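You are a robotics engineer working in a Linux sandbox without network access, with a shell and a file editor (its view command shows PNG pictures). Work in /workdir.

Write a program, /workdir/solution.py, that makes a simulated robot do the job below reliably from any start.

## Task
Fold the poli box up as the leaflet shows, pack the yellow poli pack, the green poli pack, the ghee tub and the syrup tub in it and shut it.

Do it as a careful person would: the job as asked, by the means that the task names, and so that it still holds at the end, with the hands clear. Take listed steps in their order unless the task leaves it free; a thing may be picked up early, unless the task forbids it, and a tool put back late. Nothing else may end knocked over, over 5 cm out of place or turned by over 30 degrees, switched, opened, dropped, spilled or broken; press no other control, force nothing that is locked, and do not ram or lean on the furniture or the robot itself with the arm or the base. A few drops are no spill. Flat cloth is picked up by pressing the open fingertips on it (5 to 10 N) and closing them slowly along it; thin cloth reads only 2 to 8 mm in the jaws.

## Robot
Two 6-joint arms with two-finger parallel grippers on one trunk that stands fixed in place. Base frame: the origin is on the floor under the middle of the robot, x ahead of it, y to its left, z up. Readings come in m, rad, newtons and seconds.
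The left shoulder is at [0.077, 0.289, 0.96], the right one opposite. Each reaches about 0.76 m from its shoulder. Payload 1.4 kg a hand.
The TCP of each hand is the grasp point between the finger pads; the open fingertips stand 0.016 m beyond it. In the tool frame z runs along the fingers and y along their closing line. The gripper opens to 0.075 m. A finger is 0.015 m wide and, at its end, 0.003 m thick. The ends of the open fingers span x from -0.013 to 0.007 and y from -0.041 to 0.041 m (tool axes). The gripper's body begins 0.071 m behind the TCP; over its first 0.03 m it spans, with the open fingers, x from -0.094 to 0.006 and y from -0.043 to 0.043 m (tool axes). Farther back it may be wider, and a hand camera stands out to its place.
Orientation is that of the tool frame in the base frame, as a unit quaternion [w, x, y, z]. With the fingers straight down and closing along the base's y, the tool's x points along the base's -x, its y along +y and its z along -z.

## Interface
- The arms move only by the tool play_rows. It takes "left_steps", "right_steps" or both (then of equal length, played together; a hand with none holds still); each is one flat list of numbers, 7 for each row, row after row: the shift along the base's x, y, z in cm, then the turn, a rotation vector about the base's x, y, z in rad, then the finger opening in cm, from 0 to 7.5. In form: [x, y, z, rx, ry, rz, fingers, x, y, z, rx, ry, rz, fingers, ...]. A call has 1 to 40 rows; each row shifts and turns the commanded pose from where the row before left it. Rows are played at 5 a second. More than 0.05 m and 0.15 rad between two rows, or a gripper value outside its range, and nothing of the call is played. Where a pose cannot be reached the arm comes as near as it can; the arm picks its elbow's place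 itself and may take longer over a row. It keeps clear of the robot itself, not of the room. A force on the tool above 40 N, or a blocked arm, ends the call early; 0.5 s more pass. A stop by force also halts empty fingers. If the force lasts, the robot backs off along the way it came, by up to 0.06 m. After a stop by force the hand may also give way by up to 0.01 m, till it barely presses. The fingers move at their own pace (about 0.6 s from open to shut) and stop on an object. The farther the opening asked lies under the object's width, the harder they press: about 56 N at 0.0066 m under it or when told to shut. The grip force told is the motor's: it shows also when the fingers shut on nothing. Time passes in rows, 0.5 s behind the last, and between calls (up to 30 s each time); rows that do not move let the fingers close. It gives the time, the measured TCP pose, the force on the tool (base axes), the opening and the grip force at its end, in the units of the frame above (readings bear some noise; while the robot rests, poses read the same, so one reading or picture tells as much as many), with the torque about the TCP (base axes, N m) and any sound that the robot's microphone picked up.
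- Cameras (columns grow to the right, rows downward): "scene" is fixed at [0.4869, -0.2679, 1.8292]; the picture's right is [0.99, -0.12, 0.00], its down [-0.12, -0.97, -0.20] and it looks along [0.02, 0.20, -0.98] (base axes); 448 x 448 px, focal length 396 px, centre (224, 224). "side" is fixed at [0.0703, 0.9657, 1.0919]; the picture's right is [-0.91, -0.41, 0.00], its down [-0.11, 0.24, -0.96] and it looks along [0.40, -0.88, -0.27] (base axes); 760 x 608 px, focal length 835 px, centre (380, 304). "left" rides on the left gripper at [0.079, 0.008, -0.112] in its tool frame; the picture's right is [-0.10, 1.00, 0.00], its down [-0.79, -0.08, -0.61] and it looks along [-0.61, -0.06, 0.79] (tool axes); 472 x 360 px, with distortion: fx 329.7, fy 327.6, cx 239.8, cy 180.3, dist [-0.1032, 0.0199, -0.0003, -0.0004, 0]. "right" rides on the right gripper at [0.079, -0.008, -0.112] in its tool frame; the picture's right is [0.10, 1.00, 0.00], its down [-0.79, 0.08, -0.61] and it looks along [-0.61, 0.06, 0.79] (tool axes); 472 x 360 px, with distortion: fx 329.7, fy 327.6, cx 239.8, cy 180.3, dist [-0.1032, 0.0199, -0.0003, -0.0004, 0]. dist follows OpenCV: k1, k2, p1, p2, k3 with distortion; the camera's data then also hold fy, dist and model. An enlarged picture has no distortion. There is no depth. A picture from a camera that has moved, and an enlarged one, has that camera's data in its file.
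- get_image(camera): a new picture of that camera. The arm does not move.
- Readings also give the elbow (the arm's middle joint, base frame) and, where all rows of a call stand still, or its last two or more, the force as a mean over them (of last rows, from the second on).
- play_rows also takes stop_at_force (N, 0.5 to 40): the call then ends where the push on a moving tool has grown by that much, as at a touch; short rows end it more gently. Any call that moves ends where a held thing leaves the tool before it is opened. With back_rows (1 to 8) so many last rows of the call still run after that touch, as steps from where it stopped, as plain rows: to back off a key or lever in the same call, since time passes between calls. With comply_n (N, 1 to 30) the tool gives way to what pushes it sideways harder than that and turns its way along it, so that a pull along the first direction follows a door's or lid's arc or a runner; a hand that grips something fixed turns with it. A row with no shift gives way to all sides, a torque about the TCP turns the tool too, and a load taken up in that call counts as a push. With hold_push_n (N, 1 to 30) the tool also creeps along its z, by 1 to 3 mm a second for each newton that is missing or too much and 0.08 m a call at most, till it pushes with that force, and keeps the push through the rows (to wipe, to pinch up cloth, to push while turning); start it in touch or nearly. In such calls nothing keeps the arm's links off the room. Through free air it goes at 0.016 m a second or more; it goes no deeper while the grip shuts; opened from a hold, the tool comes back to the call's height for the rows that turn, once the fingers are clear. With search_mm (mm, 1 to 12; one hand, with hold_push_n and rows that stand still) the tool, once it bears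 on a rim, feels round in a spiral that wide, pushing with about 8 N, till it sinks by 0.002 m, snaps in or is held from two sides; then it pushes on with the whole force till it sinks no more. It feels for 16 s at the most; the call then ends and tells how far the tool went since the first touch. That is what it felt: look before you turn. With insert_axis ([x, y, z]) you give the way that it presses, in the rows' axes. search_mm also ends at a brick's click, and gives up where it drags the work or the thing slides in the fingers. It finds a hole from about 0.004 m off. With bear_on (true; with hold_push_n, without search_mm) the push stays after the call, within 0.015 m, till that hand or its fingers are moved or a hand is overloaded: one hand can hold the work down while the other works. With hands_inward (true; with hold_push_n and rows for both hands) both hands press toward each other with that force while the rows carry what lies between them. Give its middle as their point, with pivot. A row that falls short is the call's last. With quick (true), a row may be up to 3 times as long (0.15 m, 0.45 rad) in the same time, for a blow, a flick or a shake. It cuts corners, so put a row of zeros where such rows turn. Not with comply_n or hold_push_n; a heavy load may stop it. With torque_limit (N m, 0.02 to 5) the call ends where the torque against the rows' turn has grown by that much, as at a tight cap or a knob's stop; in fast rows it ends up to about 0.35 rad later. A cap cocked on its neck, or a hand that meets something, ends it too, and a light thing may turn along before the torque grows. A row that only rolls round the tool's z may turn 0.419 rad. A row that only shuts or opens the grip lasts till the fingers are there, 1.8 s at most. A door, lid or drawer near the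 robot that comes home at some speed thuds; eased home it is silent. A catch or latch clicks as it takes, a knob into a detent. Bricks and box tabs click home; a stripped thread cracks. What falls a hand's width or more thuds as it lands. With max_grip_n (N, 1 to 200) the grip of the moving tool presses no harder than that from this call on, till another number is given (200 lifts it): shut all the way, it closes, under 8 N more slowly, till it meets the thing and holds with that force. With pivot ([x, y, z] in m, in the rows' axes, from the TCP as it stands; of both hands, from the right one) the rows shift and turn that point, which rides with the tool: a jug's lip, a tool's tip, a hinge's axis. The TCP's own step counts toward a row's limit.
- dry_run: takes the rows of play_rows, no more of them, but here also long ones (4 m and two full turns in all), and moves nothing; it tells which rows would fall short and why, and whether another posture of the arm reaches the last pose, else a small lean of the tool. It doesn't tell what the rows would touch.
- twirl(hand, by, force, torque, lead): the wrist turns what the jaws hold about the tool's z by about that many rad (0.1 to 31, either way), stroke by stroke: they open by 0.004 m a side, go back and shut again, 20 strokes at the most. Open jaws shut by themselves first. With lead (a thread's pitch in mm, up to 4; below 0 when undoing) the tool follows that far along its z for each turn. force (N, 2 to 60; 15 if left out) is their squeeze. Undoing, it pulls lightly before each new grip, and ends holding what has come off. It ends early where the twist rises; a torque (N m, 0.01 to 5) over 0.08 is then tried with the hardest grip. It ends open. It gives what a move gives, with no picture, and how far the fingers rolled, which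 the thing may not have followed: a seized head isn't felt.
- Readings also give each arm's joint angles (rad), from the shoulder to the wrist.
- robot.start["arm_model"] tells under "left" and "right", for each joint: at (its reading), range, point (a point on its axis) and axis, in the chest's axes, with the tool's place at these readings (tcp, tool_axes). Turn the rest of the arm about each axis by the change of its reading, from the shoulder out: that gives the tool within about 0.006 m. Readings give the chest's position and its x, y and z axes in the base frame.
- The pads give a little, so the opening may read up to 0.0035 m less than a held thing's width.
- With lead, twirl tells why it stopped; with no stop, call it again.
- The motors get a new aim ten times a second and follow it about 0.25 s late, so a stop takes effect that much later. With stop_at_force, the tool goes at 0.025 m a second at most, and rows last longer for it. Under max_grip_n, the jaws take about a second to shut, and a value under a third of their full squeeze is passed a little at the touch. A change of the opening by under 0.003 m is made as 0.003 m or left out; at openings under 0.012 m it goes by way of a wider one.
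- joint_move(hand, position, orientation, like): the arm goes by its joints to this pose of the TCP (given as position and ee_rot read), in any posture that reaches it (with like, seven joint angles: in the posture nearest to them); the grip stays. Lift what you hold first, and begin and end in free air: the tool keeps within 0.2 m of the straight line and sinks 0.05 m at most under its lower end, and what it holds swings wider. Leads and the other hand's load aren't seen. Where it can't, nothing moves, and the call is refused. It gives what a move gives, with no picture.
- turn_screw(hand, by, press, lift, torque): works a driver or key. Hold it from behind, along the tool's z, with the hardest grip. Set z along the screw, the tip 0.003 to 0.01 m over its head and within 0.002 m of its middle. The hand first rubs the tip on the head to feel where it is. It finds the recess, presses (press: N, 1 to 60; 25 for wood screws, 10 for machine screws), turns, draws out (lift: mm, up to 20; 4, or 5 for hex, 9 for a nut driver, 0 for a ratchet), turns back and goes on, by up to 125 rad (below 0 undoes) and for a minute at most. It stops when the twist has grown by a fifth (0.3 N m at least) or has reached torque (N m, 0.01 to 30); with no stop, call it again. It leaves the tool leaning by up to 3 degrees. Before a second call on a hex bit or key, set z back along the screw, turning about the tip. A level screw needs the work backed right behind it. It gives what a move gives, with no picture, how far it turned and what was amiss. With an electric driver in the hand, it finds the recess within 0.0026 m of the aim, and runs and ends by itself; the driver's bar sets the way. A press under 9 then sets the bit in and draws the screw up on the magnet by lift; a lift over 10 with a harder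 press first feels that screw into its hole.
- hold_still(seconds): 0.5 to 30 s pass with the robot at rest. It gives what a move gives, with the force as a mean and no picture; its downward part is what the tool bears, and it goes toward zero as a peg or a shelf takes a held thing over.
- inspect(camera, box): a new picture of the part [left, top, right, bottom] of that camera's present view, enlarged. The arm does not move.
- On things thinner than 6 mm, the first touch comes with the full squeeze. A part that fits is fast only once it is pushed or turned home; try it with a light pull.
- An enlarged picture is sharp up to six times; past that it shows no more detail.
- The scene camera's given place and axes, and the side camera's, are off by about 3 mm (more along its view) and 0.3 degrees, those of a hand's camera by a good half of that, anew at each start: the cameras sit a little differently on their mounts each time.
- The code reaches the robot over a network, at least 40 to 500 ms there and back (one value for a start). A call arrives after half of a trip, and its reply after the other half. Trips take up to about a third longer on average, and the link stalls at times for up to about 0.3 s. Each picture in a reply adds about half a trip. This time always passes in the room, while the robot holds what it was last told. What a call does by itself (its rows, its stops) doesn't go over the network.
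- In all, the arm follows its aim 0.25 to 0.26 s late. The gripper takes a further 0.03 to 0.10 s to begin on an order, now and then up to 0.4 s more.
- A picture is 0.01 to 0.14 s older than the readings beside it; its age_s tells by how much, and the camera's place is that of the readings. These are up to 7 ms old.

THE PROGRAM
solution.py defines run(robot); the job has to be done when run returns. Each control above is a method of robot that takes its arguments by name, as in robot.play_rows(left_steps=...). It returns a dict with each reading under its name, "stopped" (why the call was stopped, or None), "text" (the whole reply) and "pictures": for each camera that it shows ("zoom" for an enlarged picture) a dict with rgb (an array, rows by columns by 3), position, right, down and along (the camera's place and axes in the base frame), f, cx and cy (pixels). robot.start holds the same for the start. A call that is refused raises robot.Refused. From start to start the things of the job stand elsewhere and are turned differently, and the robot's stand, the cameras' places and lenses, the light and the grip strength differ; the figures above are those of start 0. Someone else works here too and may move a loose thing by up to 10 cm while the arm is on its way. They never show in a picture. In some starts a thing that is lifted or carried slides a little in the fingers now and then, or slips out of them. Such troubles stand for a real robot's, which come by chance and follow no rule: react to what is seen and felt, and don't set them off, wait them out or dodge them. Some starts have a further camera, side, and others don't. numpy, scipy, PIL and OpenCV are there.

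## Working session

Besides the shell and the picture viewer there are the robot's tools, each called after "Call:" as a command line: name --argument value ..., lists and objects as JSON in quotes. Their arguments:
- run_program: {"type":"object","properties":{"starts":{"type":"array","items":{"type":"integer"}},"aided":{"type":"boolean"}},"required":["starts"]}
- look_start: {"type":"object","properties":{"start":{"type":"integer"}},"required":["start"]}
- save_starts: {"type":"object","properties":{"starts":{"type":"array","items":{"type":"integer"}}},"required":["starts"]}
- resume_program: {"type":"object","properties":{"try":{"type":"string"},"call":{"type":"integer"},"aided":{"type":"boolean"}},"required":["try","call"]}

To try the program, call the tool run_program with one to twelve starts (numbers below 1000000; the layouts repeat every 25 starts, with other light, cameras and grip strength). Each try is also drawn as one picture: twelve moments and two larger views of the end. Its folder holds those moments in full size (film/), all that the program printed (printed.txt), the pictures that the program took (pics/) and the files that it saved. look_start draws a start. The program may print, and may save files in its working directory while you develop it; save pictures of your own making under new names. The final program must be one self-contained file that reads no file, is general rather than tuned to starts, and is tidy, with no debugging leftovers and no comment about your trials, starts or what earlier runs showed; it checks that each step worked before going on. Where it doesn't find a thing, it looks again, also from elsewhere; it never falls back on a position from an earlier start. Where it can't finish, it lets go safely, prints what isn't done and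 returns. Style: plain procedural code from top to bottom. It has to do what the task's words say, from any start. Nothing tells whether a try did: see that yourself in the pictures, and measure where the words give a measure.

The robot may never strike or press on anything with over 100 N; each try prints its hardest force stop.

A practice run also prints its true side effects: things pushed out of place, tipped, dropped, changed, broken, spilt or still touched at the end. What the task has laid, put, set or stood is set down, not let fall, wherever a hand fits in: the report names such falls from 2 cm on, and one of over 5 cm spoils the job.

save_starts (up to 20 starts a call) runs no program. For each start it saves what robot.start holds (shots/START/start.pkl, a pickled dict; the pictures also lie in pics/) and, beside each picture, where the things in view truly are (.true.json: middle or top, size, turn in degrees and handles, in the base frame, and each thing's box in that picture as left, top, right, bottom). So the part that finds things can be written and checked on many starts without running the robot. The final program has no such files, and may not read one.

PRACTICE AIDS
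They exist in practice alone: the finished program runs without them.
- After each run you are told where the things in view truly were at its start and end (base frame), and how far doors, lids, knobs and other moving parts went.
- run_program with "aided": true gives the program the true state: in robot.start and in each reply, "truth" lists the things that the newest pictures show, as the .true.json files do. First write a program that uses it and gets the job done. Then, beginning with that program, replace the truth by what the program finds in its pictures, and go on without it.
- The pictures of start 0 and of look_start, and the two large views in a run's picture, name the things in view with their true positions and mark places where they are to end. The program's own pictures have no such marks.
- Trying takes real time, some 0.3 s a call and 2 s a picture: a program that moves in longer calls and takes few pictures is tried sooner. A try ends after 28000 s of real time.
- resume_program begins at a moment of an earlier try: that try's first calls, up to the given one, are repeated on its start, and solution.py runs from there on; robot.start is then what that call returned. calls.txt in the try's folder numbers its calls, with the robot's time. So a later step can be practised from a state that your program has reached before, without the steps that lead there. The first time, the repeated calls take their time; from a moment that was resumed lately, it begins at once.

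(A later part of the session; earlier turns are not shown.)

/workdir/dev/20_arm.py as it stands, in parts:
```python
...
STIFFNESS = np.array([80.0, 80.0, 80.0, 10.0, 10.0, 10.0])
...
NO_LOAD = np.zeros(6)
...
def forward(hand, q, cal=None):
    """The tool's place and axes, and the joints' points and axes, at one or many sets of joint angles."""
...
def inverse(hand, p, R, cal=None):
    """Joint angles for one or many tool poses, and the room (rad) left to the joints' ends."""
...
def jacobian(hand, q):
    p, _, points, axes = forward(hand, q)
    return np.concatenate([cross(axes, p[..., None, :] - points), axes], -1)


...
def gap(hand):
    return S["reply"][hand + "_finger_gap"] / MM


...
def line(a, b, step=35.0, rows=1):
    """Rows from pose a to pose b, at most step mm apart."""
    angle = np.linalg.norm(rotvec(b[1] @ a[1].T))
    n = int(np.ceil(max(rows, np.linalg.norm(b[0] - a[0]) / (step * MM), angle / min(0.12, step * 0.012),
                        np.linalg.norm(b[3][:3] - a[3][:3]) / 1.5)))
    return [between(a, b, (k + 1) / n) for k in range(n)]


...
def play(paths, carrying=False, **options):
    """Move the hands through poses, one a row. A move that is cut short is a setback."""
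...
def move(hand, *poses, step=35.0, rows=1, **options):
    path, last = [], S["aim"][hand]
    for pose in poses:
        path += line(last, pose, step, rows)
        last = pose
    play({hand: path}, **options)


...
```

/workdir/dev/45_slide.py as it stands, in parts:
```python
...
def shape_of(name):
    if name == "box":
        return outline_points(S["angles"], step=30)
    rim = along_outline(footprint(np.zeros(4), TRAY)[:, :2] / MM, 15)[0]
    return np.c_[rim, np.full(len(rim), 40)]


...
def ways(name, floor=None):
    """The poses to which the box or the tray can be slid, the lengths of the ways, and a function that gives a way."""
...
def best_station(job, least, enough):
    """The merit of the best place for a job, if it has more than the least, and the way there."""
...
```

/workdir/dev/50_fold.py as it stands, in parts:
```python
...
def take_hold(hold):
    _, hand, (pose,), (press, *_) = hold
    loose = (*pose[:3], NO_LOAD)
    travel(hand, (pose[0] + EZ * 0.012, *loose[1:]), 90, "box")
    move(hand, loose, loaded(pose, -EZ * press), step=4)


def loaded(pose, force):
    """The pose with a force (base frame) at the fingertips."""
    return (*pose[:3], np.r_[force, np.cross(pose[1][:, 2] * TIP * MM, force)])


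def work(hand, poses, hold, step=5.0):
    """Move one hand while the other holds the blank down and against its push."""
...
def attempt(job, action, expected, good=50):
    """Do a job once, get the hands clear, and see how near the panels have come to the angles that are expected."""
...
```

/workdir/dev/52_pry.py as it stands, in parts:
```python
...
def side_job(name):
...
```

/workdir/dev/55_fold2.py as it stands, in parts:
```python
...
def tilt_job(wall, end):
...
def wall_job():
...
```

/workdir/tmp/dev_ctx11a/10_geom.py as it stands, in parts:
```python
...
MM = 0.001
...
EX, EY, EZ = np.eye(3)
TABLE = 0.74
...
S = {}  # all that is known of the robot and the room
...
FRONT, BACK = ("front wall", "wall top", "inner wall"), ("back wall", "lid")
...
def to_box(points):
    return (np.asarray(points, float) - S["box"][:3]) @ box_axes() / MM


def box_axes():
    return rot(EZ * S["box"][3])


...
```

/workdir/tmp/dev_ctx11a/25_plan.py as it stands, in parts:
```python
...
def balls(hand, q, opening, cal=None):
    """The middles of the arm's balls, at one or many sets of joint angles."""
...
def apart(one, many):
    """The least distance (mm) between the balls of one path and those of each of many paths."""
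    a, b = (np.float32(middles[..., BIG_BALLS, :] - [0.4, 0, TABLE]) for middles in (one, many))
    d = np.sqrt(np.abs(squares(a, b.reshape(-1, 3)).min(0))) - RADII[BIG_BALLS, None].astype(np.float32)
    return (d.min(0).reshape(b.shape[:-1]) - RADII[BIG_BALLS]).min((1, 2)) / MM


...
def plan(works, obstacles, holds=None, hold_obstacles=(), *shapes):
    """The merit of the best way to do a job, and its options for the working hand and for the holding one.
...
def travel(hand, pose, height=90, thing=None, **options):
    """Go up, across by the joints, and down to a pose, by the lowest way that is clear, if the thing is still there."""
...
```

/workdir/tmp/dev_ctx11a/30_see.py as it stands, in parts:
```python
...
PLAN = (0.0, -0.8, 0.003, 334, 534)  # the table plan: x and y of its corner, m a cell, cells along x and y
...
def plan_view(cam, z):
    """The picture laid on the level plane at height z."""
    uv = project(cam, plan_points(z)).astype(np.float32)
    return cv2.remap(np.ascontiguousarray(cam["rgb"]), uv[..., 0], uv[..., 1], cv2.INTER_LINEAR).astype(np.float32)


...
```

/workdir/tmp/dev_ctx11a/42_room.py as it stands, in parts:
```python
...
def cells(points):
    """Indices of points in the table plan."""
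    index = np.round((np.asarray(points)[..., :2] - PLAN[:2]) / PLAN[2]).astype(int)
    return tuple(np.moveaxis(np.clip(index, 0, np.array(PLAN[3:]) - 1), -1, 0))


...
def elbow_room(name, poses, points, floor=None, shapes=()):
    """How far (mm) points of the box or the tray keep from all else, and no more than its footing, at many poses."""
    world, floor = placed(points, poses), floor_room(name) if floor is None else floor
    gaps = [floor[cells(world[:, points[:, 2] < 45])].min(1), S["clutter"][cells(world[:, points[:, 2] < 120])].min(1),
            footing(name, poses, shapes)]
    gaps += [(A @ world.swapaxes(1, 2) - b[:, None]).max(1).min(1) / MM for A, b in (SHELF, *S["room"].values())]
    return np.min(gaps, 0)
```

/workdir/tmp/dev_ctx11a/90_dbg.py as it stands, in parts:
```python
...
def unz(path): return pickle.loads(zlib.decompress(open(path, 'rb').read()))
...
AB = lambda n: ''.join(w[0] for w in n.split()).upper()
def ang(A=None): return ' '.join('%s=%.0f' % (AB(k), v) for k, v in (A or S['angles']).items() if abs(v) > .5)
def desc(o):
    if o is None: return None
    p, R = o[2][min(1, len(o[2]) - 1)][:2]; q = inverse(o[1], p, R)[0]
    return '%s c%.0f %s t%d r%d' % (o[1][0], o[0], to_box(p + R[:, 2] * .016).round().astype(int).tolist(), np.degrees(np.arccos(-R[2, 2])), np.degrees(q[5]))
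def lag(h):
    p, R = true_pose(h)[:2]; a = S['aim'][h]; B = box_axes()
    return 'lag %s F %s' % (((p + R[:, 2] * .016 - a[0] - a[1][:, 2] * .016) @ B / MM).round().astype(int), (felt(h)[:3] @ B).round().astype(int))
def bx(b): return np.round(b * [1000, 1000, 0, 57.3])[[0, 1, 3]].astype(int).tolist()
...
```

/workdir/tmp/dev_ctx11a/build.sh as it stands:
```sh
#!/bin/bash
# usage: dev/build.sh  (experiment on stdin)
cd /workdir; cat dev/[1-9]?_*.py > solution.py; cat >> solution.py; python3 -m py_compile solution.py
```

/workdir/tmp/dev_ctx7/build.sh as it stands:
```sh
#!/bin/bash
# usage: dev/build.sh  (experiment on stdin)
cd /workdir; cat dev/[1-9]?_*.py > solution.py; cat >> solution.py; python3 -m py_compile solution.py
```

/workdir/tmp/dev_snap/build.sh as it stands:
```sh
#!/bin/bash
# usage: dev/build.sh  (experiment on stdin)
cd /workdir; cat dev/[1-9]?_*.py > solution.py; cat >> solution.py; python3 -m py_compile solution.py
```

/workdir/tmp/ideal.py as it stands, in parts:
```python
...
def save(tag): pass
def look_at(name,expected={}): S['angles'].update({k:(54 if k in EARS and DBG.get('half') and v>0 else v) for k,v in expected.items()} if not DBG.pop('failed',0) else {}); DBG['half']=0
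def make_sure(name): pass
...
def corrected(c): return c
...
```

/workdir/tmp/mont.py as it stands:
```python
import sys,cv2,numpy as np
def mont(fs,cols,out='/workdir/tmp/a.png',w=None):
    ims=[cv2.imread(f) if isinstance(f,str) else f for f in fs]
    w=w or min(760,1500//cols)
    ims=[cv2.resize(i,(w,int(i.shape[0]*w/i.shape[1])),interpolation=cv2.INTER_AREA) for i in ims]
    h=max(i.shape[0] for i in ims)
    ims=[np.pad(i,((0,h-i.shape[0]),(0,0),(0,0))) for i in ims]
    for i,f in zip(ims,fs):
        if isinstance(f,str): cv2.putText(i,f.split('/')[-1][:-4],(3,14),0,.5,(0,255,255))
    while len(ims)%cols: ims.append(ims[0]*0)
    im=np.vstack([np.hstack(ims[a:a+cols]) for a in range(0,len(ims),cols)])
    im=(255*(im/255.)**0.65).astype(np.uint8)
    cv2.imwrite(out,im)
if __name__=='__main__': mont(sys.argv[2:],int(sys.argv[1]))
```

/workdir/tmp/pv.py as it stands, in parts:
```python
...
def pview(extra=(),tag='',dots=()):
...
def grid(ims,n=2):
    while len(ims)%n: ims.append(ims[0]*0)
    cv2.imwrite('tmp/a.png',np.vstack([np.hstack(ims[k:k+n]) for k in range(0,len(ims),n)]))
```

```bash
cd /workdir && echo ---- 2; tmp/L runs/082_start2/log.txt | grep -v 'hardest press' | sed -n '/== pack/,$p' | head -n 50;  tmp/L runs/082_start2/log.txt | grep -B6 -m1 'hardest press'; echo ---- 23; tmp/L runs/082_start23/log.txt | sed -n '/== shut/,$p' | head -n 60
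```

```text
---- 2
== pack the goods
 see YPP #358 q0.07 NO d[0, 0, 0] err[76, 90, -90]
 see YPP #359 WIDE q1.00 d[-126, -26, 90] err[-2, 0, 0]
 see YPP #360 q1.00 d[-1, -1, 0] err[-3, -1, 0]
 slide box [495, 13, 52] -> [355, 233, 12]
 see box #370 q0.91 d[8, -3, 0] err[-1, -1, 0] 
 slide tray [631, -184, 37] -> [411, -4, 17]
 see tray #380 q0.44 d[6, -7, -1]
 see YPP #381 q1.00 d[1, 1, 1] err[-2, -1, 0]
pack yellow poli pack l c0 [-33, -193, 14] t0 r-116 l c0 [0, -41, 13] t0 r27 0 (0, 0)
 see YPP #383 left q1.00 d[2, 0, 0] err[0, -1, 0]
 see box #392 q0.99 d[0, 0, 0] err[-1, -2, 0] 
 see YPP #393 q1.00 d[-4, 0, 0] err[-3, -3, -1]
 see GPP #394 q0.21 NO d[0, 0, 0] err[25, 34, -90]
 see GPP #395 WIDE q0.42 d[-27, -34, 90] err[-2, 0, 0]
 see GPP #396 q0.65 d[1, -1, 0] err[-1, -1, 0]
pack green poli pack l c0 [-24, -273, 14] t0 r57 l c0 [0, 13, 13] t0 r19 0 (0, 0)
 see GPP #398 left q0.79 d[-2, -1, 0] err[-3, -2, 0]
 see box #407 q0.98 d[0, 0, 0] err[-1, -1, 0] 
 see GPP #408 q0.68 d[5, 2, 0] err[0, -3, 0]
 see GT #409 q0.00 NO d[0, 0, 0] err[-50, 148, -1]
 see GT #410 WIDE q0.11 NO d[0, 0, 0] err[-50, 148, -1]
 see GT #413 left WIDE q0.11 NO d[0, 0, 0] err[-50, 148, -1]
 see GT #416 left WIDE q0.08 NO d[0, 0, 0] err[-50, 148, -1]
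 see GT #419 right WIDE q0.08 NO d[0, 0, 0] err[-50, 148, -1]
 see GT #422 right WIDE q0.15 NO d[0, 0, 0] err[-50, 148, -1]
Stopped, as the ghee tub is not to be seen - not done: pack the goods, shut the box
 slide tray [416, -10, 16] -> [496, -50, 56]
setback: the pinch missed
 see tray #432 q0.43 d[0, 0, 0]
 see box #433 q0.98 d[0, 0, 0] err[-1, -1, 0] 
 slide tray [416, -10, 17] -> [496, -50, 57]
setback: the pinch missed
 see tray #443 q0.43 d[0, 0, 0]
 see box #444 q0.98 d[0, 0, 0] err[-1, -1, 0] 
 slide tray [416, -10, 17] -> [496, -50, 57]
setback: the pinch missed
 see tray #454 q0.44 d[-1, 1, 0]
 see box #455 q0.98 d[0, 0, 0] err[-1, -1, 0] 
 slide tray [416, -10, 16] -> [496, -50, 56]
setback: the pinch missed
 see tray #465 q0.44 d[1, -1, 0]
 see box #466 q0.98 d[0, 0, 0] err[-1, -1, 0] 
Not tidied up: the tray is not back in its place
END 466 real 1156 LS=90 RS=89 LFE=90 RFE=90 LBE=89 RBE=84 FW=90 WT=90 IW=90 BW=33 L=9 LLW=93 RLW=93 LF=46
== fold up the sides
pry 
 ready [309, 237, 46] merit 70 l c0 [112, 0, 1] t3 r-43 None
 see box #47 q1.00 d[-1, -1, 0] err[-1, 0, 0] 
lift_side RS=88 RFE=-15 RBE=-15
 slide tray [496, -43, 56] -> [656, -283, 126]
 >> 54 move/drag ['the right forearm leant on something, up to 43 N', 'hardest press of base, trunk or arm so far: 43 N', 'stopped in row 3 (right hand): the arm was bloc
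---- 23
== shut the box
shut_lid BW=88 L=93 LF=87
 slide tray [372, -18, 127] -> [672, -278, 137]
 see tray #500 q0.97 d[-1, 1, 1]
 slide box [520, 161, 32] -> [360, 121, 212]
 see box #510 q0.99 d[6, -1, 0] err[-2, 1, 0] 
 see box #520 q0.99 d[4, -1, -1] err[-2, 0, 0] 
 ready [365, 119, 211] merit 47 l c6 [0, 139, 182] t24 r63 r c12 [30, 103, 38] t29 r39 cpu 13
 work lag [ 1 -17 -4] F [ 0 0 -7]
 see box #533 q0.46 NO d[0, 0, 0] err[14, -61, 14] BW=32 L=12 LF=45
 see box #534 WIDE q0.96 d[-17, 61, -15] err[-3, 0, 0] BW=41 L=27 LLW=85 LF=48
 see box #535 q0.98 d[0, 0, 0] err[-3, 0, 0] BW=41 L=27 LLW=86 LF=48
shut_lid BW=88 L=93 LF=87
 ready [348, 180, 197] merit -inf l c5 [-30, 79, 193] t12 r38 r c12 [0, 103, 38] t29 r61
 work lag [-6 9 21] F [ -3 1 -21]
 see box #547 q0.92 d[0, 10, -4] err[-3, 0, 1] BW=87 L=76 LF=82
shut_lid BW=88 L=93 LF=87
 ready [349, 190, 193] merit -inf l c2 [-30, -81, 100] t2 r16 r c12 [0, 103, 38] t29 r67
 work lag [ 0 -6 5] F [ 2 -1 -11]
 see box #559 q0.56 NO d[0, 0, 0] err[6, -35, 0] BW=87 L=76 LF=82(51)
 see box #560 WIDE q0.84 d[-9, 35, 1] err[-4, 0, 0] BW=89 L=4 LLW=99 LF=55(51)
 see box #561 q0.66 d[2, 0, 0] err[-2, 0, 0] BW=24 L=87 LLW=78 LF=41(51)
shut_lid BW=88 L=93 LF=87
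 ready [341, 225, 193] merit 25 l c15 [-30, 13, 148] t23 r12 r c12 [0, 103, 38] t29 r-100 cpu 6
 >> 562 travel/shut_lid/attempt/_ ['left hand out of reach, approached as far as the arm can: row 23 (row 23: joint 4 at its end (1 is at the shoulder); short by 0.011 m 
setback: a pose was out of reach
 see tray #565 q0.97 d[0, 0, 0]
 see box #566 q0.63 d[0, 0, 0] err[-2, 1, 0] BW=27 L=83 LF=39(51)
shut_lid BW=88 L=93 LF=87
 ready [341, 226, 193] merit -inf l c15 [-30, 12, 151] t23 r12 r c12 [0, 103, 38] t29 r-100 cpu 6
 work lag [-8 61 56] F [ 2 0 -27]
 see box #580 q0.26 NO d[0, 0, 0] err[38, -81, 13] BW=27 L=83(52) LLW=78(90) LF=39(64)
 see box #581 WIDE q0.68 d[-40, 82, -13] err[-2, 1, 0] BW=52 L=79(52) LLW=78(90) LF=97(64)
 see box #582 q0.68 d[0, 0, 0] err[-3, 1, 0] BW=32 L=78(52) LLW=79(90) LF=40(64)
shut_lid BW=88 L=93 LF=87
 slide box [300, 308, 180] -> [380, -12, 200]
 see box #592 q0.64 d[0, 4, 0] err[-1, 2, 1] LLW=84 RLW=92
 ready [381, -8, 201] merit 34 l c13 [0, 14, 156] t23 r-102 r c9 [-30, 103, 38] t15 r-26 cpu 9
 work lag [-1 84 60] F [ -3 2 -24]
 >> 602 travel/park/attempt/_ ['stopped in row 6 (left hand): the held thing left the tool; the commanded pose is now the measured one']
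 see box #606 q0.15 NO d[0, 0, 0] err[42, -170, -42] BW=31 L=77 LF=42
 see box #607 WIDE q0.29 NO d[0, 0, 0] err[42, -170, -42] BW=31 L=77 LF=42
 see box #610 left WIDE q0.38 NO d[0, 0, 0] err[42, -170, -42] BW=31(16) L=77(57) LF=42
 see box #613 left WIDE q0.34 NO d[0, 0, 0] err[42, -170, -42] BW=31(16) L=77(57) LLW=84(94) LF=42(67)
 see box #616 right WIDE q0.39 NO d[0, 0, 0] err[42, -170, -42] BW=31(16) L=77(57) LF=42(67)
 see box #619 right WIDE q0.36 NO d[0, 0, 0] err[42, -170, -42] BW=31(16) L=77(57) LLW=84(94) LF=42(67)
Stopped, as the box is not to be seen - not done: shut the box
 slide box [381, -8, 201] -> [321, 52, 191]
setback: the box has been moved
 see tray #626 q0.97 d[0, 0, 0]
 see box #627 q0.10 NO d[0, 0, 0] err[42, -170, -42] 
 see box #628 WIDE q0.31 NO d[0, 0, 0] err[42, -170, -42] 
 see box #631 left WIDE q0.21 NO d[0, 0, 0] err[42, -170, -42] BW=31(9) L=77(50)
 see box #634 left WIDE q0.38 NO d[0, 0, 0] err[42, -170, -42] BW=31(9) L=77(50) LLW=84(94) LF=42(67)
 see box #637 right WIDE q0.24 NO d[0, 0, 0] err[42, -170, -42] BW=31(9) L=77(50) LF=42(67)
 see box #640 right WIDE q0.49 NO d[0, 0, 0] err[42, -170, -42] BW=31(9) L=77(50) LLW=84(94) LF=42(67)
Not tidied up: the box is not to be seen
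END 640 real 2071 LS=90 RS=90 LFE=90 RFE=90 LBE=88 RBE=90 FW=90 WT=90 IW=90 BW=31 L=77 LLW=84 RLW=92 LF=42
```

View /workdir/runs/082_start23/film.png

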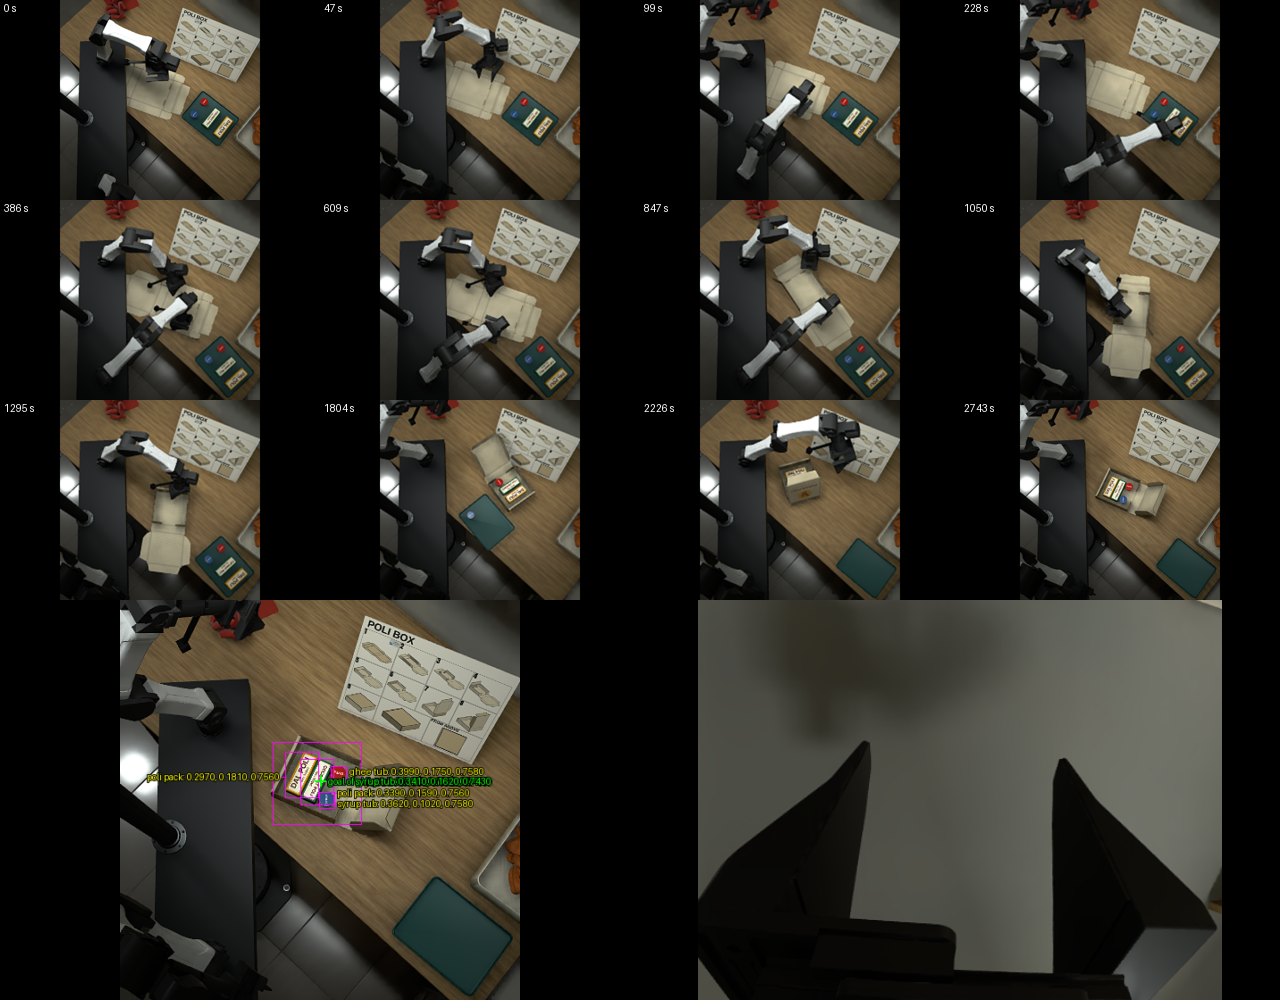

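```bash
cd /workdir
cat >> dev/90_dbg.py <<'E'
def peek(tag, *hands):
    r = S['reply']; now = {}
    for h in hands:
        T = S['robot'].get_image(camera=h).get('truth', []); now.update({t['name'][9:]: t['now'] for t in T if 'now' in t})
        b = [t for t in T if t['name'] == 'poli box']
        if b: now['box'] = (to_box(np.array(b[0]['centre'])).round().astype(int).tolist(), round((b[0]['yaw'] - np.degrees(S['box'][3]) + 90) % 180 - 90), b[0].get('tilt', 0))
    print('  peek', tag, '#%d' % S['robot'].n, ' '.join('%s gap %.1f f %.0f %s' % (h[0], gap(h), r[h + '_finger_force'], lag(h)) for h in hands), '|', ' '.join('%s=%s' % (AB(k), round(v) if k != 'box' else v) for k, v in now.items()))
E
cat > tmp/x1.py <<'E'
def roll_wall(hand, stroke, hold):
    take_hold(hold)
    travel(hand, stroke[0], 70)
    for a,b in ((1,8),(8,14),(14,17),(17,20)):
        work(hand, stroke[a:b], hold); peek(b,hand,hold[1])
    p, R, _, load = stroke[-1]
    play({hand: [(p, R, 0.0, load)] * 7}, max_grip_n=40); peek('sq',hand,hold[1])
    play({hand: [(p, R, 0.0, load)] * 7}, max_grip_n=200); peek('sq2',hand,hold[1])
    move(hand, (p, R, 30.0, NO_LOAD), rows=4, max_grip_n=200); peek('open',hand,hold[1])
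    move(hand, (p, R, 70.0, NO_LOAD), rows=4); peek('open',hand,hold[1])
def run(robot):
    sys.stdout = open('log.txt', 'w', buffering=1)
    load(robot, PATH)
    try: attempt(wall_job, roll_wall, dict.fromkeys(FRONT, 90.0))
    except Exception: traceback.print_exc(file=sys.stdout)
E
(cat tmp/x1.py; echo "PATH='/workdir/runs/082_start0/state_208.pkz'") | dev/build.sh
```

```text
(no output)
```

Call:
resume_program --try "082_start0" --call 208 --aided true

```text
start 0: the program ran to its end; ended at 890 s after 32 calls; force stops 1, the hardest at 40 N; side effects: poli tray was pushed out of place; picture: runs/083_start0/film.png
truly, at the start (base frame, m): poli box middle [0.373, 0.09, 0.741], turned 49.0 degrees; poli pack middle [0.678, -0.099, 0.757], turned -55.0 degrees; poli box inside top [0.372, 0.091, 0.743], turned 49.0 degrees; poli pack middle [0.612, -0.145, 0.757], turned -55.0 degrees; ghee tub middle [0.516, -0.156, 0.759], turned -55.0 degrees; syrup tub middle [0.568, -0.23, 0.759], turned -55.0 degrees; poli box back wall middle [0.282, 0.17, 0.741], turned to -0.0 degrees (shut 90.0, open 0.0); poli box left side middle [0.297, 0.003, 0.741], turned to 0.0 degrees (shut 90.0, open 0.0); poli box left back ear middle [0.207, 0.082, 0.741], turned to 0.0 degrees (shut 90.0, open 0.0); poli box right side middle [0.449, 0.178, 0.741], turned to 0.0 degrees (shut 90.0, open 0.0); poli box right back ear middle [0.358, 0.256, 0.741], turned to 0.0 degrees (shut 90.0, open 0.0); poli box front wall middle [0.464, 0.011, 0.741], turned to -0.0 degrees (shut 90.0, open 0.0); poli box left front ear middle [0.39, -0.077, 0.741], turned to -0.0 degrees (shut 90.0, open 0.0); poli box lid middle [0.195, 0.245, 0.741], turned to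 0.0 degrees (shut 90.0, open 0.0); poli box wall top middle [0.485, -0.007, 0.741], turned to -0.0 degrees (shut 90.0, open 0.0); poli box left lid wing middle [0.123, 0.168, 0.741], turned to 0.0 degrees (shut 90.0, open 0.0)
truly, at the end (base frame, m): poli box middle [0.412, -0.039, 0.741], turned 12.0 degrees; poli pack middle [0.69, -0.189, 0.757], turned 4.0 degrees; poli box inside top [0.411, -0.037, 0.743], turned 12.0 degrees; poli pack middle [0.695, -0.269, 0.757], turned 4.0 degrees; ghee tub middle [0.656, -0.357, 0.759], turned 4.0 degrees; syrup tub middle [0.746, -0.351, 0.759], turned 4.0 degrees
truly, parts that move: poli box back wall turns from 90 (shut) to 0 (open) degrees: -0 at the start, -2.3 to 0.7 on the way, 0.1 at the end; poli box left side turns from 90 (shut) to 0 (open) degrees: 0 at the start, 0 to 143.7 on the way, 88.6 at the end; poli box left back ear turns from 90 (shut) to 0 (open) degrees: 0 at the start, -21.4 to 158.1 on the way, 90 at the end; poli box right side turns from 90 (shut) to 0 (open) degrees: 0 at the start, 0 to 160.2 on the way, 90.2 at the end; poli box right back ear turns from 90 (shut) to 0 (open) degrees: 0 at the start, -76.5 to 155.1 on the way, 88.5 at the end; poli box front wall turns from 90 (shut) to 0 (open) degrees: -0 at the start, -4 to 90.6 on the way, 89.6 at the end; poli box left front ear turns from 90 (shut) to 0 (open) degrees: -0 at the start, -19.2 to 157.5 on the way, 89.6 at the end; poli box lid turns from 90 (shut) to 0 (open) degrees: 0 at the start, -0.2 to 0.4 on the way, -0.1 at the end
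```

```bash
cd /workdir; W=260 tmp/L runs/083_start0/log.txt; ls runs/083_start0/pics | tr '\n' ' '; python3 tmp/mont.py 4 $(ls runs/083_start0/pics/*_left.png | tail -n 8)
```

```text
roll_wall FW=90 WT=90 IW=90
 ready [424, -48, 12] merit 64 r c1 [-20, -145, 71] t14 r-2 l c3 [0, 35, 6] t21 r41
 work lag [ 0 1 -3] F [-2 3 -1]
 peek 8 #216 r gap 9.2 f 0 lag [ 0 1 -3] F [-2 3 -1] l gap 0.0 f 42 lag [-3 0 -3] F [ 1 -4 -13] | IW=7 WT=9 FW=91 LFE=90 LBE=90 BW=0 RBE=88 LS=85 RS=90 RFE=90 B=([0, -2, 1], 0, 0)
 work lag [-1 4 -6] F [-3 0 -3]
 peek 14 #219 r gap 49.3 f 0 lag [-1 4 -6] F [-3 0 -3] l gap 0.0 f 42 lag [-2 0 -3] F [ 3 -5 -13] | IW=12 WT=97 FW=91 LFE=93 LBE=90 BW=0 RFE=92 RBE=88 LS=90 RS=90 B=([0, -2, 1], 0, 0)
 work lag [ -2 -9 -17] F [-5 -3 -4]
 peek 17 #222 r gap 35.0 f 2 lag [ -2 -9 -17] F [-5 -3 -4] l gap 0.0 f 42 lag [ 0 1 -2] F [ 3 -2 -13] | FW=90 IW=59 WT=98 LFE=91 LBE=90 BW=0 RFE=90 RBE=88 LS=90 RS=90 B=([0, -2, 1], 0, 0)
 work lag [-3 0 -1] F [ -2 -1 -10]
 peek 20 #225 r gap 21.8 f 11 lag [-3 0 -1] F [ -2 -1 -10] l gap 0.0 f 42 lag [ 0 2 -3] F [ 1 0 -13] | IW=80 FW=89 WT=85 LFE=90 LBE=90 BW=0 RFE=90 RBE=88 LS=89 RS=90 B=([0, -2, 1], 0, 0)
 peek sq #228 r gap 18.4 f 30 lag [-4 -2 -1] F [ -2 -1 -10] l gap 0.0 f 42 lag [ 0 2 -3] F [ 1 0 -13] | IW=95 FW=90 WT=74 LFE=91 LBE=90 BW=0 RFE=90 RBE=88 LS=88 RS=90 B=([0, -2, 1], 0, 0)
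 peek sq2 #231 r gap 8.5 f 56 lag [-3 -7 -1] F [ -4 -2 -10] l gap 0.0 f 42 lag [ 0 2 -3] F [ 1 0 -13] | FW=90 IW=110 WT=70 LFE=90 LBE=90 BW=0 RFE=90 RBE=88 LS=88 RS=90 B=([0, -2, 1], 0, 0)
 peek open #234 r gap 29.9 f 0 lag [-1 -1 1] F [-4 -1 0] l gap 0.0 f 42 lag [ 0 2 -2] F [ 1 0 -13] | IW=103 FW=90 WT=76 LFE=90 LBE=90 BW=0 RFE=90 RBE=88 LS=88 RS=90 B=([0, -2, 1], 0, 0)
 peek open #237 r gap 69.7 f 0 lag [ 2 -1 0] F [-5 -2 0] l gap 0.0 f 42 lag [ 0 2 -2] F [ 1 0 -13] | IW=102 FW=90 WT=76 LFE=90 LBE=90 RFE=90 BW=0 RBE=88 LS=89 RS=90 B=([0, -2, 1], 0, 0)
 see box #240 q0.91 d[-14, 11, -1] err[-1, 2, 0] LS=88 FW=90 WT=90 IW=90
253_zoom.json 253_zoom.png 256_zoom.json 256_zoom.png 261_right.json 261_right.png 262_left.json 262_left.png 264_right.json 264_right.png 265_left.json 265_left.png 267_right.json 267_right.png 268_left.json 268_left.png 270_right.json 270_right.png 271_left.json 271_left.png 274_right.json 274_right.png 275_left.json 275_left.png 277_right.json 277_right.png 278_left.json 278_left.png 280_right.json 280_right.png 281_left.json 281_left.png 283_right.json 283_right.png 284_left.json 284_left.png 287_zoom.json 287_zoom.png 
```

View /workdir/tmp/a.png

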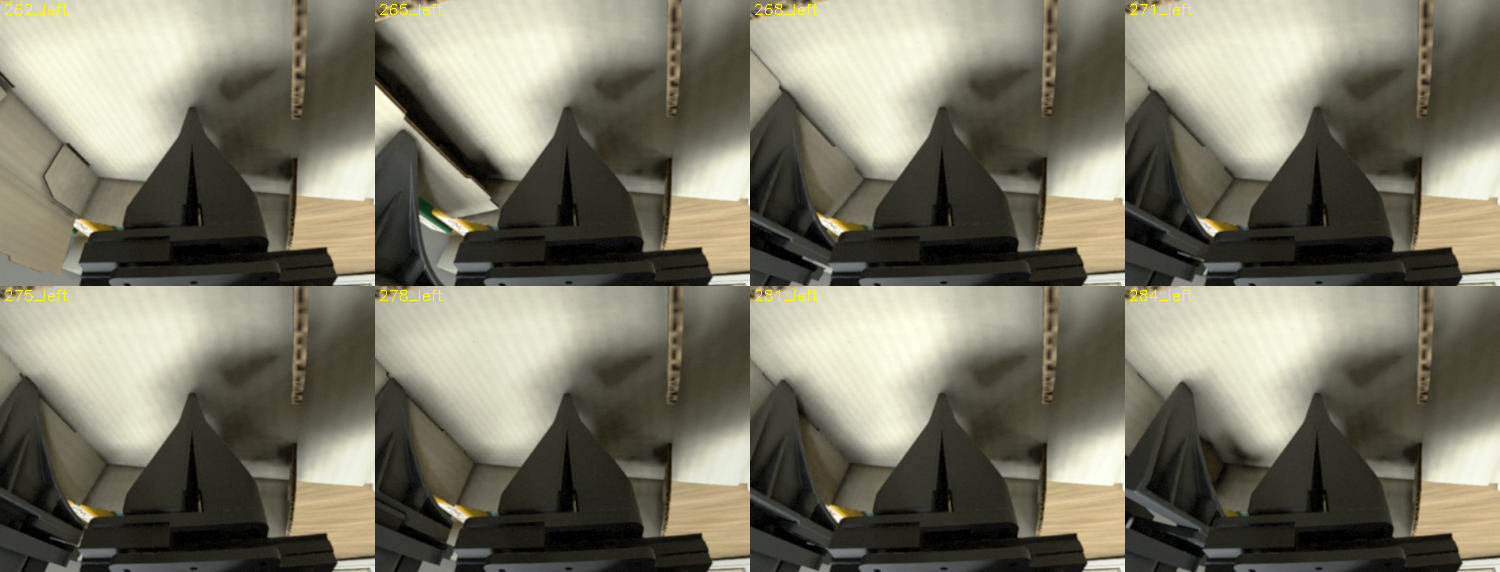

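```bash
cd /workdir && export OMP_NUM_THREADS=1 && cat tmp/env.py; cat > tmp/t36.py <<'E'
exec(open('/workdir/tmp/env.py').read())
d,n=unz('runs/082_start1/state_248.pkz'); S.update(d)
sm=unz('runs/082_start1/m_258_B.pkz')[0]; S['box']=sm['box']+[.006,.003,0,0]
m,w,h=plan(*wall_job()); print(m,desc(w),desc(h))
path,last=[],w[3][0]
for pose in w[3][1:]: path+=line(last,pose,5.); last=pose
print(len(path))
def off(hand,pose):
    q=inverse(hand,*pose[:2])[0]; return np.linalg.norm(forward(hand,q+jacobian(hand,q)@pose[3]/STIFFNESS)[0]-pose[0])/MM
print('nominal',off(h[1],h[2][0]))
for k,pose in enumerate(path):
    held=loaded(h[2][0], -h[3][1] * pose[3][:3] * [1, 1, 0] - EZ * h[3][0])
    if k%3==0: print(k,(held[3][:3]@box_axes()).round(1),round(off(h[1],held)),round(off(w[1],pose)),to_box(pose[0]).round(),round(pose[2]), round(apart(balls(w[1],inverse(w[1],*pose[:2])[0],pose[2])[None],balls(h[1],inverse(h[1],*held[:2])[0],0.)[None,None])[0]))
E
python3 tmp/t36.py
```

```text
import pickle,sys,glob,json,time,os
os.chdir('/workdir'); sys.path.insert(0,'tmp')
for f in sorted(glob.glob('dev/[1-9]?_*.py')): exec(compile(open(f).read(),f,'exec'))
class Fake:
    def __init__(s,i): s.start=pickle.load(open(f'shots/{i}/start.pkl','rb'))
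def things(i): return json.load(open(glob.glob(f'shots/{i}/pics/*scene.true.json')[0]))['things']
def true_box(i):
    b=[t for t in things(i) if t['name']=='poli box'][0]; return np.array([*b['centre'][:2],.74,np.radians(b['yaw'])])
63.125 l c3 [-6, -145, 72] t17 r-19 r c4 [0, 35, 7] t35 r0
56
nominal 62.14170458780285
0 [  0.   -0.5 -14. ] 97 5 [  -4. -207.   35.] 0 170
3 [  0.   -1.6 -14. ] 88 15 [  -4. -195.   40.] 0 158
6 [ -0.  -2. -14.] 85 17 [  -4. -187.   52.] 0 150
9 [ -0.   -2.3 -14. ] 82 20 [  -4. -179.   64.] 0 143
12 [ -0.   -2.2 -14. ] 83 19 [  -4. -168.   74.] 0 134
15 [  0.   -2.1 -14. ] 84 17 [  -4. -157.   82.] 0 125
18 [  0.  -2. -14.] 85 16 [  -4. -144.   89.] 0 115
21 [ -0.   -1.9 -14. ] 85 15 [  -4. -131.   94.] 0 104
24 [  0.   -2.2 -14. ] 83 16 [  -4. -118.   97.] 0 93
27 [ -0.   -2.2 -14. ] 84 15 [  -4. -106.   97.] 6 83
30 [  0.   -3.1 -14. ] 76 21 [  -4. -100.   95.] 14 77
33 [ -0.   -2.7 -14. ] 80 19 [ -4. -95.  89.] 25 69
36 [  0.   -0.9 -14. ] 94 14 [ -4. -90.  79.] 36 58
39 [  0.    0.6 -14. ] 105 17 [ -4. -86.  68.] 44 49
42 [  0.   -0.9 -14. ] 94 12 [ -4. -84.  58.] 48 45
45 [ -0.   -0.4 -14. ] 97 15 [ -4. -82.  48.] 45 43
48 [ -0.    1.3 -14. ] 111 24 [ -4. -83.  42.] 38 38
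51 [  0.    2.6 -14. ] 121 32 [ -4. -84.  35.] 31 35
54 [  0.   2. -14.] 116 27 [ -4. -86.  25.] 24 35
```

```bash
cd /workdir && export OMP_NUM_THREADS=1 && ls runs/082_start3/state* runs/082_start13/state* | tr '\n' ' '; tmp/L runs/082_start3/log.txt | head -n 40 | grep -v 'see\|work'; cat > tmp/t37.py <<'E'
exec(open('/workdir/tmp/pv.py').read())
ims=[]
_p=plan
def plan(*a):
    r=_p(*a); print(bx(S['box']),round(r[0]) if r[1] else '-',end='; '); return r
for f,job in (('082_start3/state_130',lambda: side_job('left side')),('082_start13/state_341',lambda: tilt_job('front wall',-55))):
    d,n=unz(f'runs/{f}.pkz'); S.update(d); print(ang(),bx(S['box']),bx(S['tray']))
    boxes,l,route=ways('box'); print(len(boxes),elbow_room('box',S['box'][None],shape_of('box')),np.unique(np.degrees(boxes[:,3]).round()))
    print(best_station(job(),-np.inf,42)[0])
    ims.append(pview(tag=f,dots=[boxes]))
grid(ims)
E
python3 tmp/t37.py
```

```text
runs/082_start13/state_100.pkz runs/082_start13/state_112.pkz runs/082_start13/state_124.pkz runs/082_start13/state_143.pkz runs/082_start13/state_165.pkz runs/082_start13/state_186.pkz runs/082_start13/state_194.pkz runs/082_start13/state_215.pkz runs/082_start13/state_227.pkz runs/082_start13/state_242.pkz runs/082_start13/state_257.pkz runs/082_start13/state_273.pkz runs/082_start13/state_288.pkz runs/082_start13/state_303.pkz runs/082_start13/state_339.pkz runs/082_start13/state_341.pkz runs/082_start13/state_343.pkz runs/082_start13/state_345.pkz runs/082_start13/state_347.pkz runs/082_start13/state_349.pkz runs/082_start13/state_351.pkz runs/082_start13/state_353.pkz runs/082_start13/state_38.pkz runs/082_start13/state_46.pkz runs/082_start13/state_70.pkz runs/082_start13/state_92.pkz runs/082_start3/state_108.pkz runs/082_start3/state_110.pkz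 runs/082_start3/state_118.pkz runs/082_start3/state_120.pkz runs/082_start3/state_128.pkz runs/082_start3/state_130.pkz runs/082_start3/state_138.pkz runs/082_start3/state_140.pkz runs/082_start3/state_152.pkz runs/082_start3/state_154.pkz runs/082_start3/state_162.pkz runs/082_start3/state_164.pkz runs/082_start3/state_166.pkz runs/082_start3/state_38.pkz runs/082_start3/state_46.pkz runs/082_start3/state_58.pkz runs/082_start3/state_66.pkz runs/082_start3/state_90.pkz == look round
cal True [0, 1, 1, 1, 2, 1, 2, 2, 2, 1, 2, 3, 7, 4, 9] [406, 273, 36] z 738.8
@38 stage look round t=108 real=86
== fold up the sides
pry 
 ready [406, 273, 36] merit 70 l c0 [-112, 0, 1] t3 r-26 None
lift_side LS=88 LFE=-15 LBE=-15
 slide tray [618, -27, 32] -> [678, -127, 62]
setback: there is no room for it
pry 
 ready [405, 271, 36] merit 51 l c0 [112, 0, 1] t3 r-54 None
lift_side RS=88 RFE=-15 RBE=-15
 slide box [406, 272, 36] -> [386, 132, 36]
 drag lag [14 -8 2] F [ -6 0 -10]
 ready [396, 181, 32] merit 35 l c6 [100, 29, 22] t21 r-55 r c13 [-55, -20, 7] t35 r79
pry 
 slide box [386, 170, 33] -> [406, 190, 43]
 ready [405, 191, 43] merit 70 l c0 [-112, 0, 1] t3 r-8 None
lift_side LS=88 LFE=-15 LBE=-15
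setback: there is no room for it
pry 
LS=9 RS=89 RFE=-35 LBE=-1 RBE=-36 [404, 190, 43] [675, -106, 65]
195 [30.5] [13. 23. 33. 43. 53. 63. 73.]
[404, 130, 73] -; [424, 190, 33] -; [364, 250, 63] -; [484, 210, 43] -; [344, 310, 53] -; [384, 170, 73] -; [384, 290, 33] -; [444, 150, 63] -; [384, 250, 33] -; [424, 110, 63] -; [364, 230, 73] -; [424, 150, 33] -; [364, 290, 43] -; [464, 170, 53] -; [424, 230, 33] -; [404, 150, 63] -; [364, 270, 53] -; [444, 230, 43] -; [424, 130, 53] -; [364, 250, 43] -; [384, 190, 63] -; [444, 170, 43] -; [364, 230, 53] -; [404, 250, 43] -; [424, 170, 53] -; [384, 210, 43] -; [404, 210, 53] -; -inf
LS=87 RS=87 LFE=88 RFE=88 LBE=91 RBE=80 FW=3 [318, 50, 178] [582, -196, 114]
405 [10.2] [  8.  18.  28.  38.  48.  58.  68.  78.  88.  98. 108. 118. 128. 138. 148. 158. 168. 178. 188.]
-inf
```

View /workdir/tmp/a.png

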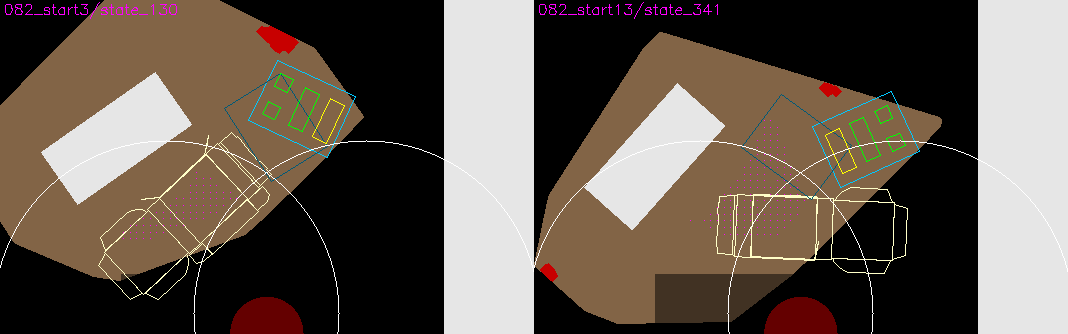

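```bash
cd /workdir && export OMP_NUM_THREADS=1 && head -n 22 tmp/ideal/3.txt | cut -c1-120; tmp/L runs/082_start13/log.txt | head -n 150| grep -v 'see\|work\|drag lag' | cut -c1-150
```

```text
=== layout 3 [401, 271, 36] [615, -28, 32]
pry 
  ready [401, 271, 36] merit 70 l c0 [-112, 0, 1] t3 r-27 None cpu 0
lift_side LS=88 LFE=-15 LBE=-15
  slide tray [615, -28, 32] -> [675, -128, 52]
setback: there is no room for it
pry 
  ready [401, 271, 36] merit 52 l c0 [112, 0, 1] t3 r-54 None cpu 0
lift_side RS=88 RFE=-15 RBE=-15
  slide box [401, 271, 36] -> [341, 191, 16]
  ready [341, 191, 16] merit 36 l c11 [100, 30, 23] t33 r93 r c5 [-15, -20, 7] t35 r37 cpu 3
-- fold_sides 6s rows 597
roll_and_hold RBE=86
  ready [341, 191, 16] merit 69 l c0 [103, 134, 31] t1 r-90 r c1 [0, -180, 5] t0 r0 cpu 0
roll_and_hold LFE=86
  slide box [341, 191, 16] -> [381, 131, 36]
  ready [381, 131, 36] merit 68 r c0 [-101, -125, 31] t1 r103 l c2 [60, 190, 5] t0 r38 cpu 2
roll_and_hold RFE=86
  slide box [381, 131, 36] -> [421, 111, 66]
  ready [421, 111, 66] merit 50 l c17 [101, -125, 31] t14 r6 r c2 [-50, 55, 5] t0 r-84 cpu 2
roll_and_hold RFE=86
  slide box [421, 111, 66] -> [401, 111, 56]
== look round
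cal True [0, 2, 1, 2, 2, 1, 2, 1, 3, 2, 2, 1, 2, 2] [252, 175, 57] z 740.1
@38 stage look round t=120 real=90
== fold up the sides
pry 
 ready [252, 175, 57] merit 68 l c2 [112, -55, 1] t3 r-20 None
lift_side RS=88 RFE=-15 RBE=-15
 slide box [254, 176, 57] -> [294, 256, 57]
 ready [292, 231, 62] merit 43 l c6 [100, -29, 22] t21 r-31 r c14 [-55, -85, 7] t35 r79
lift_side RS=88 RFE=-15 RBE=-15
 slide box [272, 198, 66] -> [292, 258, 66]
 ready [292, 245, 69] merit 50 l c2 [86, -70, 28] t11 r-24 r c14 [-55, -85, 7] t35 r80
pry 
 ready [286, 233, 67] merit 58 l c9 [-112, -49, 3] t15 r14 None
lift_side LS=88 LFE=-15 LBE=-15
 slide tray [560, 13, 54] -> [580, -207, 114]
setback: there is no room for it
lift_side RS=88 RFE=-15 RBE=-15
 ready [287, 233, 67] merit 47 l c2 [86, -70, 28] t10 r-23 r c14 [-55, -85, 7] t35 r80
pry 
 slide box [278, 216, 63] -> [378, 196, 63]
 ready [349, 201, 63] merit 68 l c2 [-112, -55, 1] t3 r11 None
lift_side LS=88 LFE=-15 LBE=-15
 slide box [348, 200, 63] -> [328, 120, 63]
 slide box [332, 133, 60] -> [332, 93, 60]
 >> 158 move/drag ['stopped in row 14 (left hand): the force on the tool passed its limit at 40 N
setback: stopped in row 14 (left hand): the force on the tool passed its limit at 40 N
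lift_side RS=88 RFE=-15 RBE=-15
 ready [335, 123, 59] merit 43 l c2 [90, -70, 25] t13 r-15 r c14 [-55, -85, 7] t35 r84
setback: stopped in row 15 (right hand): the arm was blocked (hand on something outside); the commanded pose is now the measured one
pry 
 ready [335, 123, 59] merit 68 l c2 [-112, -55, 1] t3 r17 None
lift_side LS=88 LFE=-15 LBE=-15
 slide box [334, 122, 59] -> [314, 102, 59]
 ready [323, 109, 59] merit 39 r c7 [-100, -64, 22] t21 r63 l c10 [55, -20, 6] t21 r31
lift_side RS=88 RFE=-15 RBE=-15
 ready [322, 113, 60] merit 20 l c2 [90, -70, 24] t13 r-13 r c8 [-35, -55, 7] t35 r-40 cpu 5
@227 stage fold up the sides t=949 real=631
== fold in the ears
roll_and_hold LFE=86
 ready [313, 95, 57] merit 61 r c5 [-106, -123, 31] t14 r97 l c3 [60, -180, 6] t21 r-5
roll_and_hold RFE=86
 ready [312, 95, 57] merit 53 l c12 [100, -125, 31] t1 r4 r c5 [-60, -180, 7] t35 r41
roll_and_hold RFE=86
 ready [308, 93, 56] merit 62 l c5 [58, -118, 32] t16 r111 r c3 [-60, -180, 6] t21 r-6
roll_and_hold RFE=86
 ready [313, 117, 45] merit 67 l c0 [51, -102, 32] t1 r81 r c3 [-60, -180, 6] t21 r-6
roll_and_hold RBE=86
 ready [315, 117, 44] merit 53 l c5 [103, 134, 31] t14 r-41 r c1 [-60, -180, 5] t0 r0
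roll_and_hold LBE=86
 slide box [318, 112, 47] -> [318, 52, 177]
 ready [317, 51, 177] merit 69 r c0 [-114, 130, 30] t1 r-81 l c1 [-60, -180, 5] t0 r0 cpu 5
@339 stage fold in the ears t=1352 real=913
== lock the front wall
pinch_and_turn FW=20
setback: there is no room for it
pinch_and_turn FW=20
setback: there is no room for it
pinch_and_turn FW=20
setback: there is no room for it
pinch_and_turn FW=20
setback: there is no room for it
pinch_and_turn FW=20
setback: there is no room for it
pinch_and_turn FW=20
setback: there is no room for it
pinch_and_turn FW=20
setback: there is no room for it
Stopped, as the front wall's tabs are not home - not done: lock the front wall, fold the lid, pack the goods, shut the box
 slide tray [582, -196, 114] -> [582, 4, 54]
 slide box [318, 50, 178] -> [318, 90, 158]
 slide tray [584, 3, 56] -> [564, 3, 56]
END 383 real 1036 LS=89 RS=87 LFE=88 RFE=88 LBE=91 RBE=80 FW=3
```

```bash
cd /workdir && export OMP_NUM_THREADS=1 && sed -i "s/if not DBG.pop('failed',0) else {}); DBG\['half'\]=0/if name=='box' and not DBG.pop('failed',0) else {}); DBG['half']=0/" tmp/ideal.py && cat > tmp/t38.py <<'E'
exec(open('/workdir/tmp/pv.py').read())
ims=[]
for i in (13,3,2,23,0,5):
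    d,n=unz(glob.glob(f'runs/082_start{i}/state_3?.pkz')[0]); S.update(d)
    v=plan_view(corrected(S['scene']),TABLE).astype(np.uint8)[...,::-1].copy()
    for m,c in ((S['top']>0,(0,255,0)),(S['clutter']==0,(0,0,255))):
        cv2.drawContours(v,cv2.findContours(np.uint8(m),cv2.RETR_LIST,cv2.CHAIN_APPROX_NONE)[0],-1,c,1)
    for f,_ in S['feet'].values(): c=cells(f); cv2.circle(v,(int(c[1]),int(c[0])),int(.52/PLAN[2]),(255,255,255),1)
    v=np.ascontiguousarray(v[::-1,::-1]); cv2.putText(v,str(i),(3,14),0,.5,(255,0,255),1); ims.append(v)
print(PLAN); grid(ims)
E
python3 tmp/t38.py
```

```text
(0.0, -0.8, 0.003, 334, 534)
```

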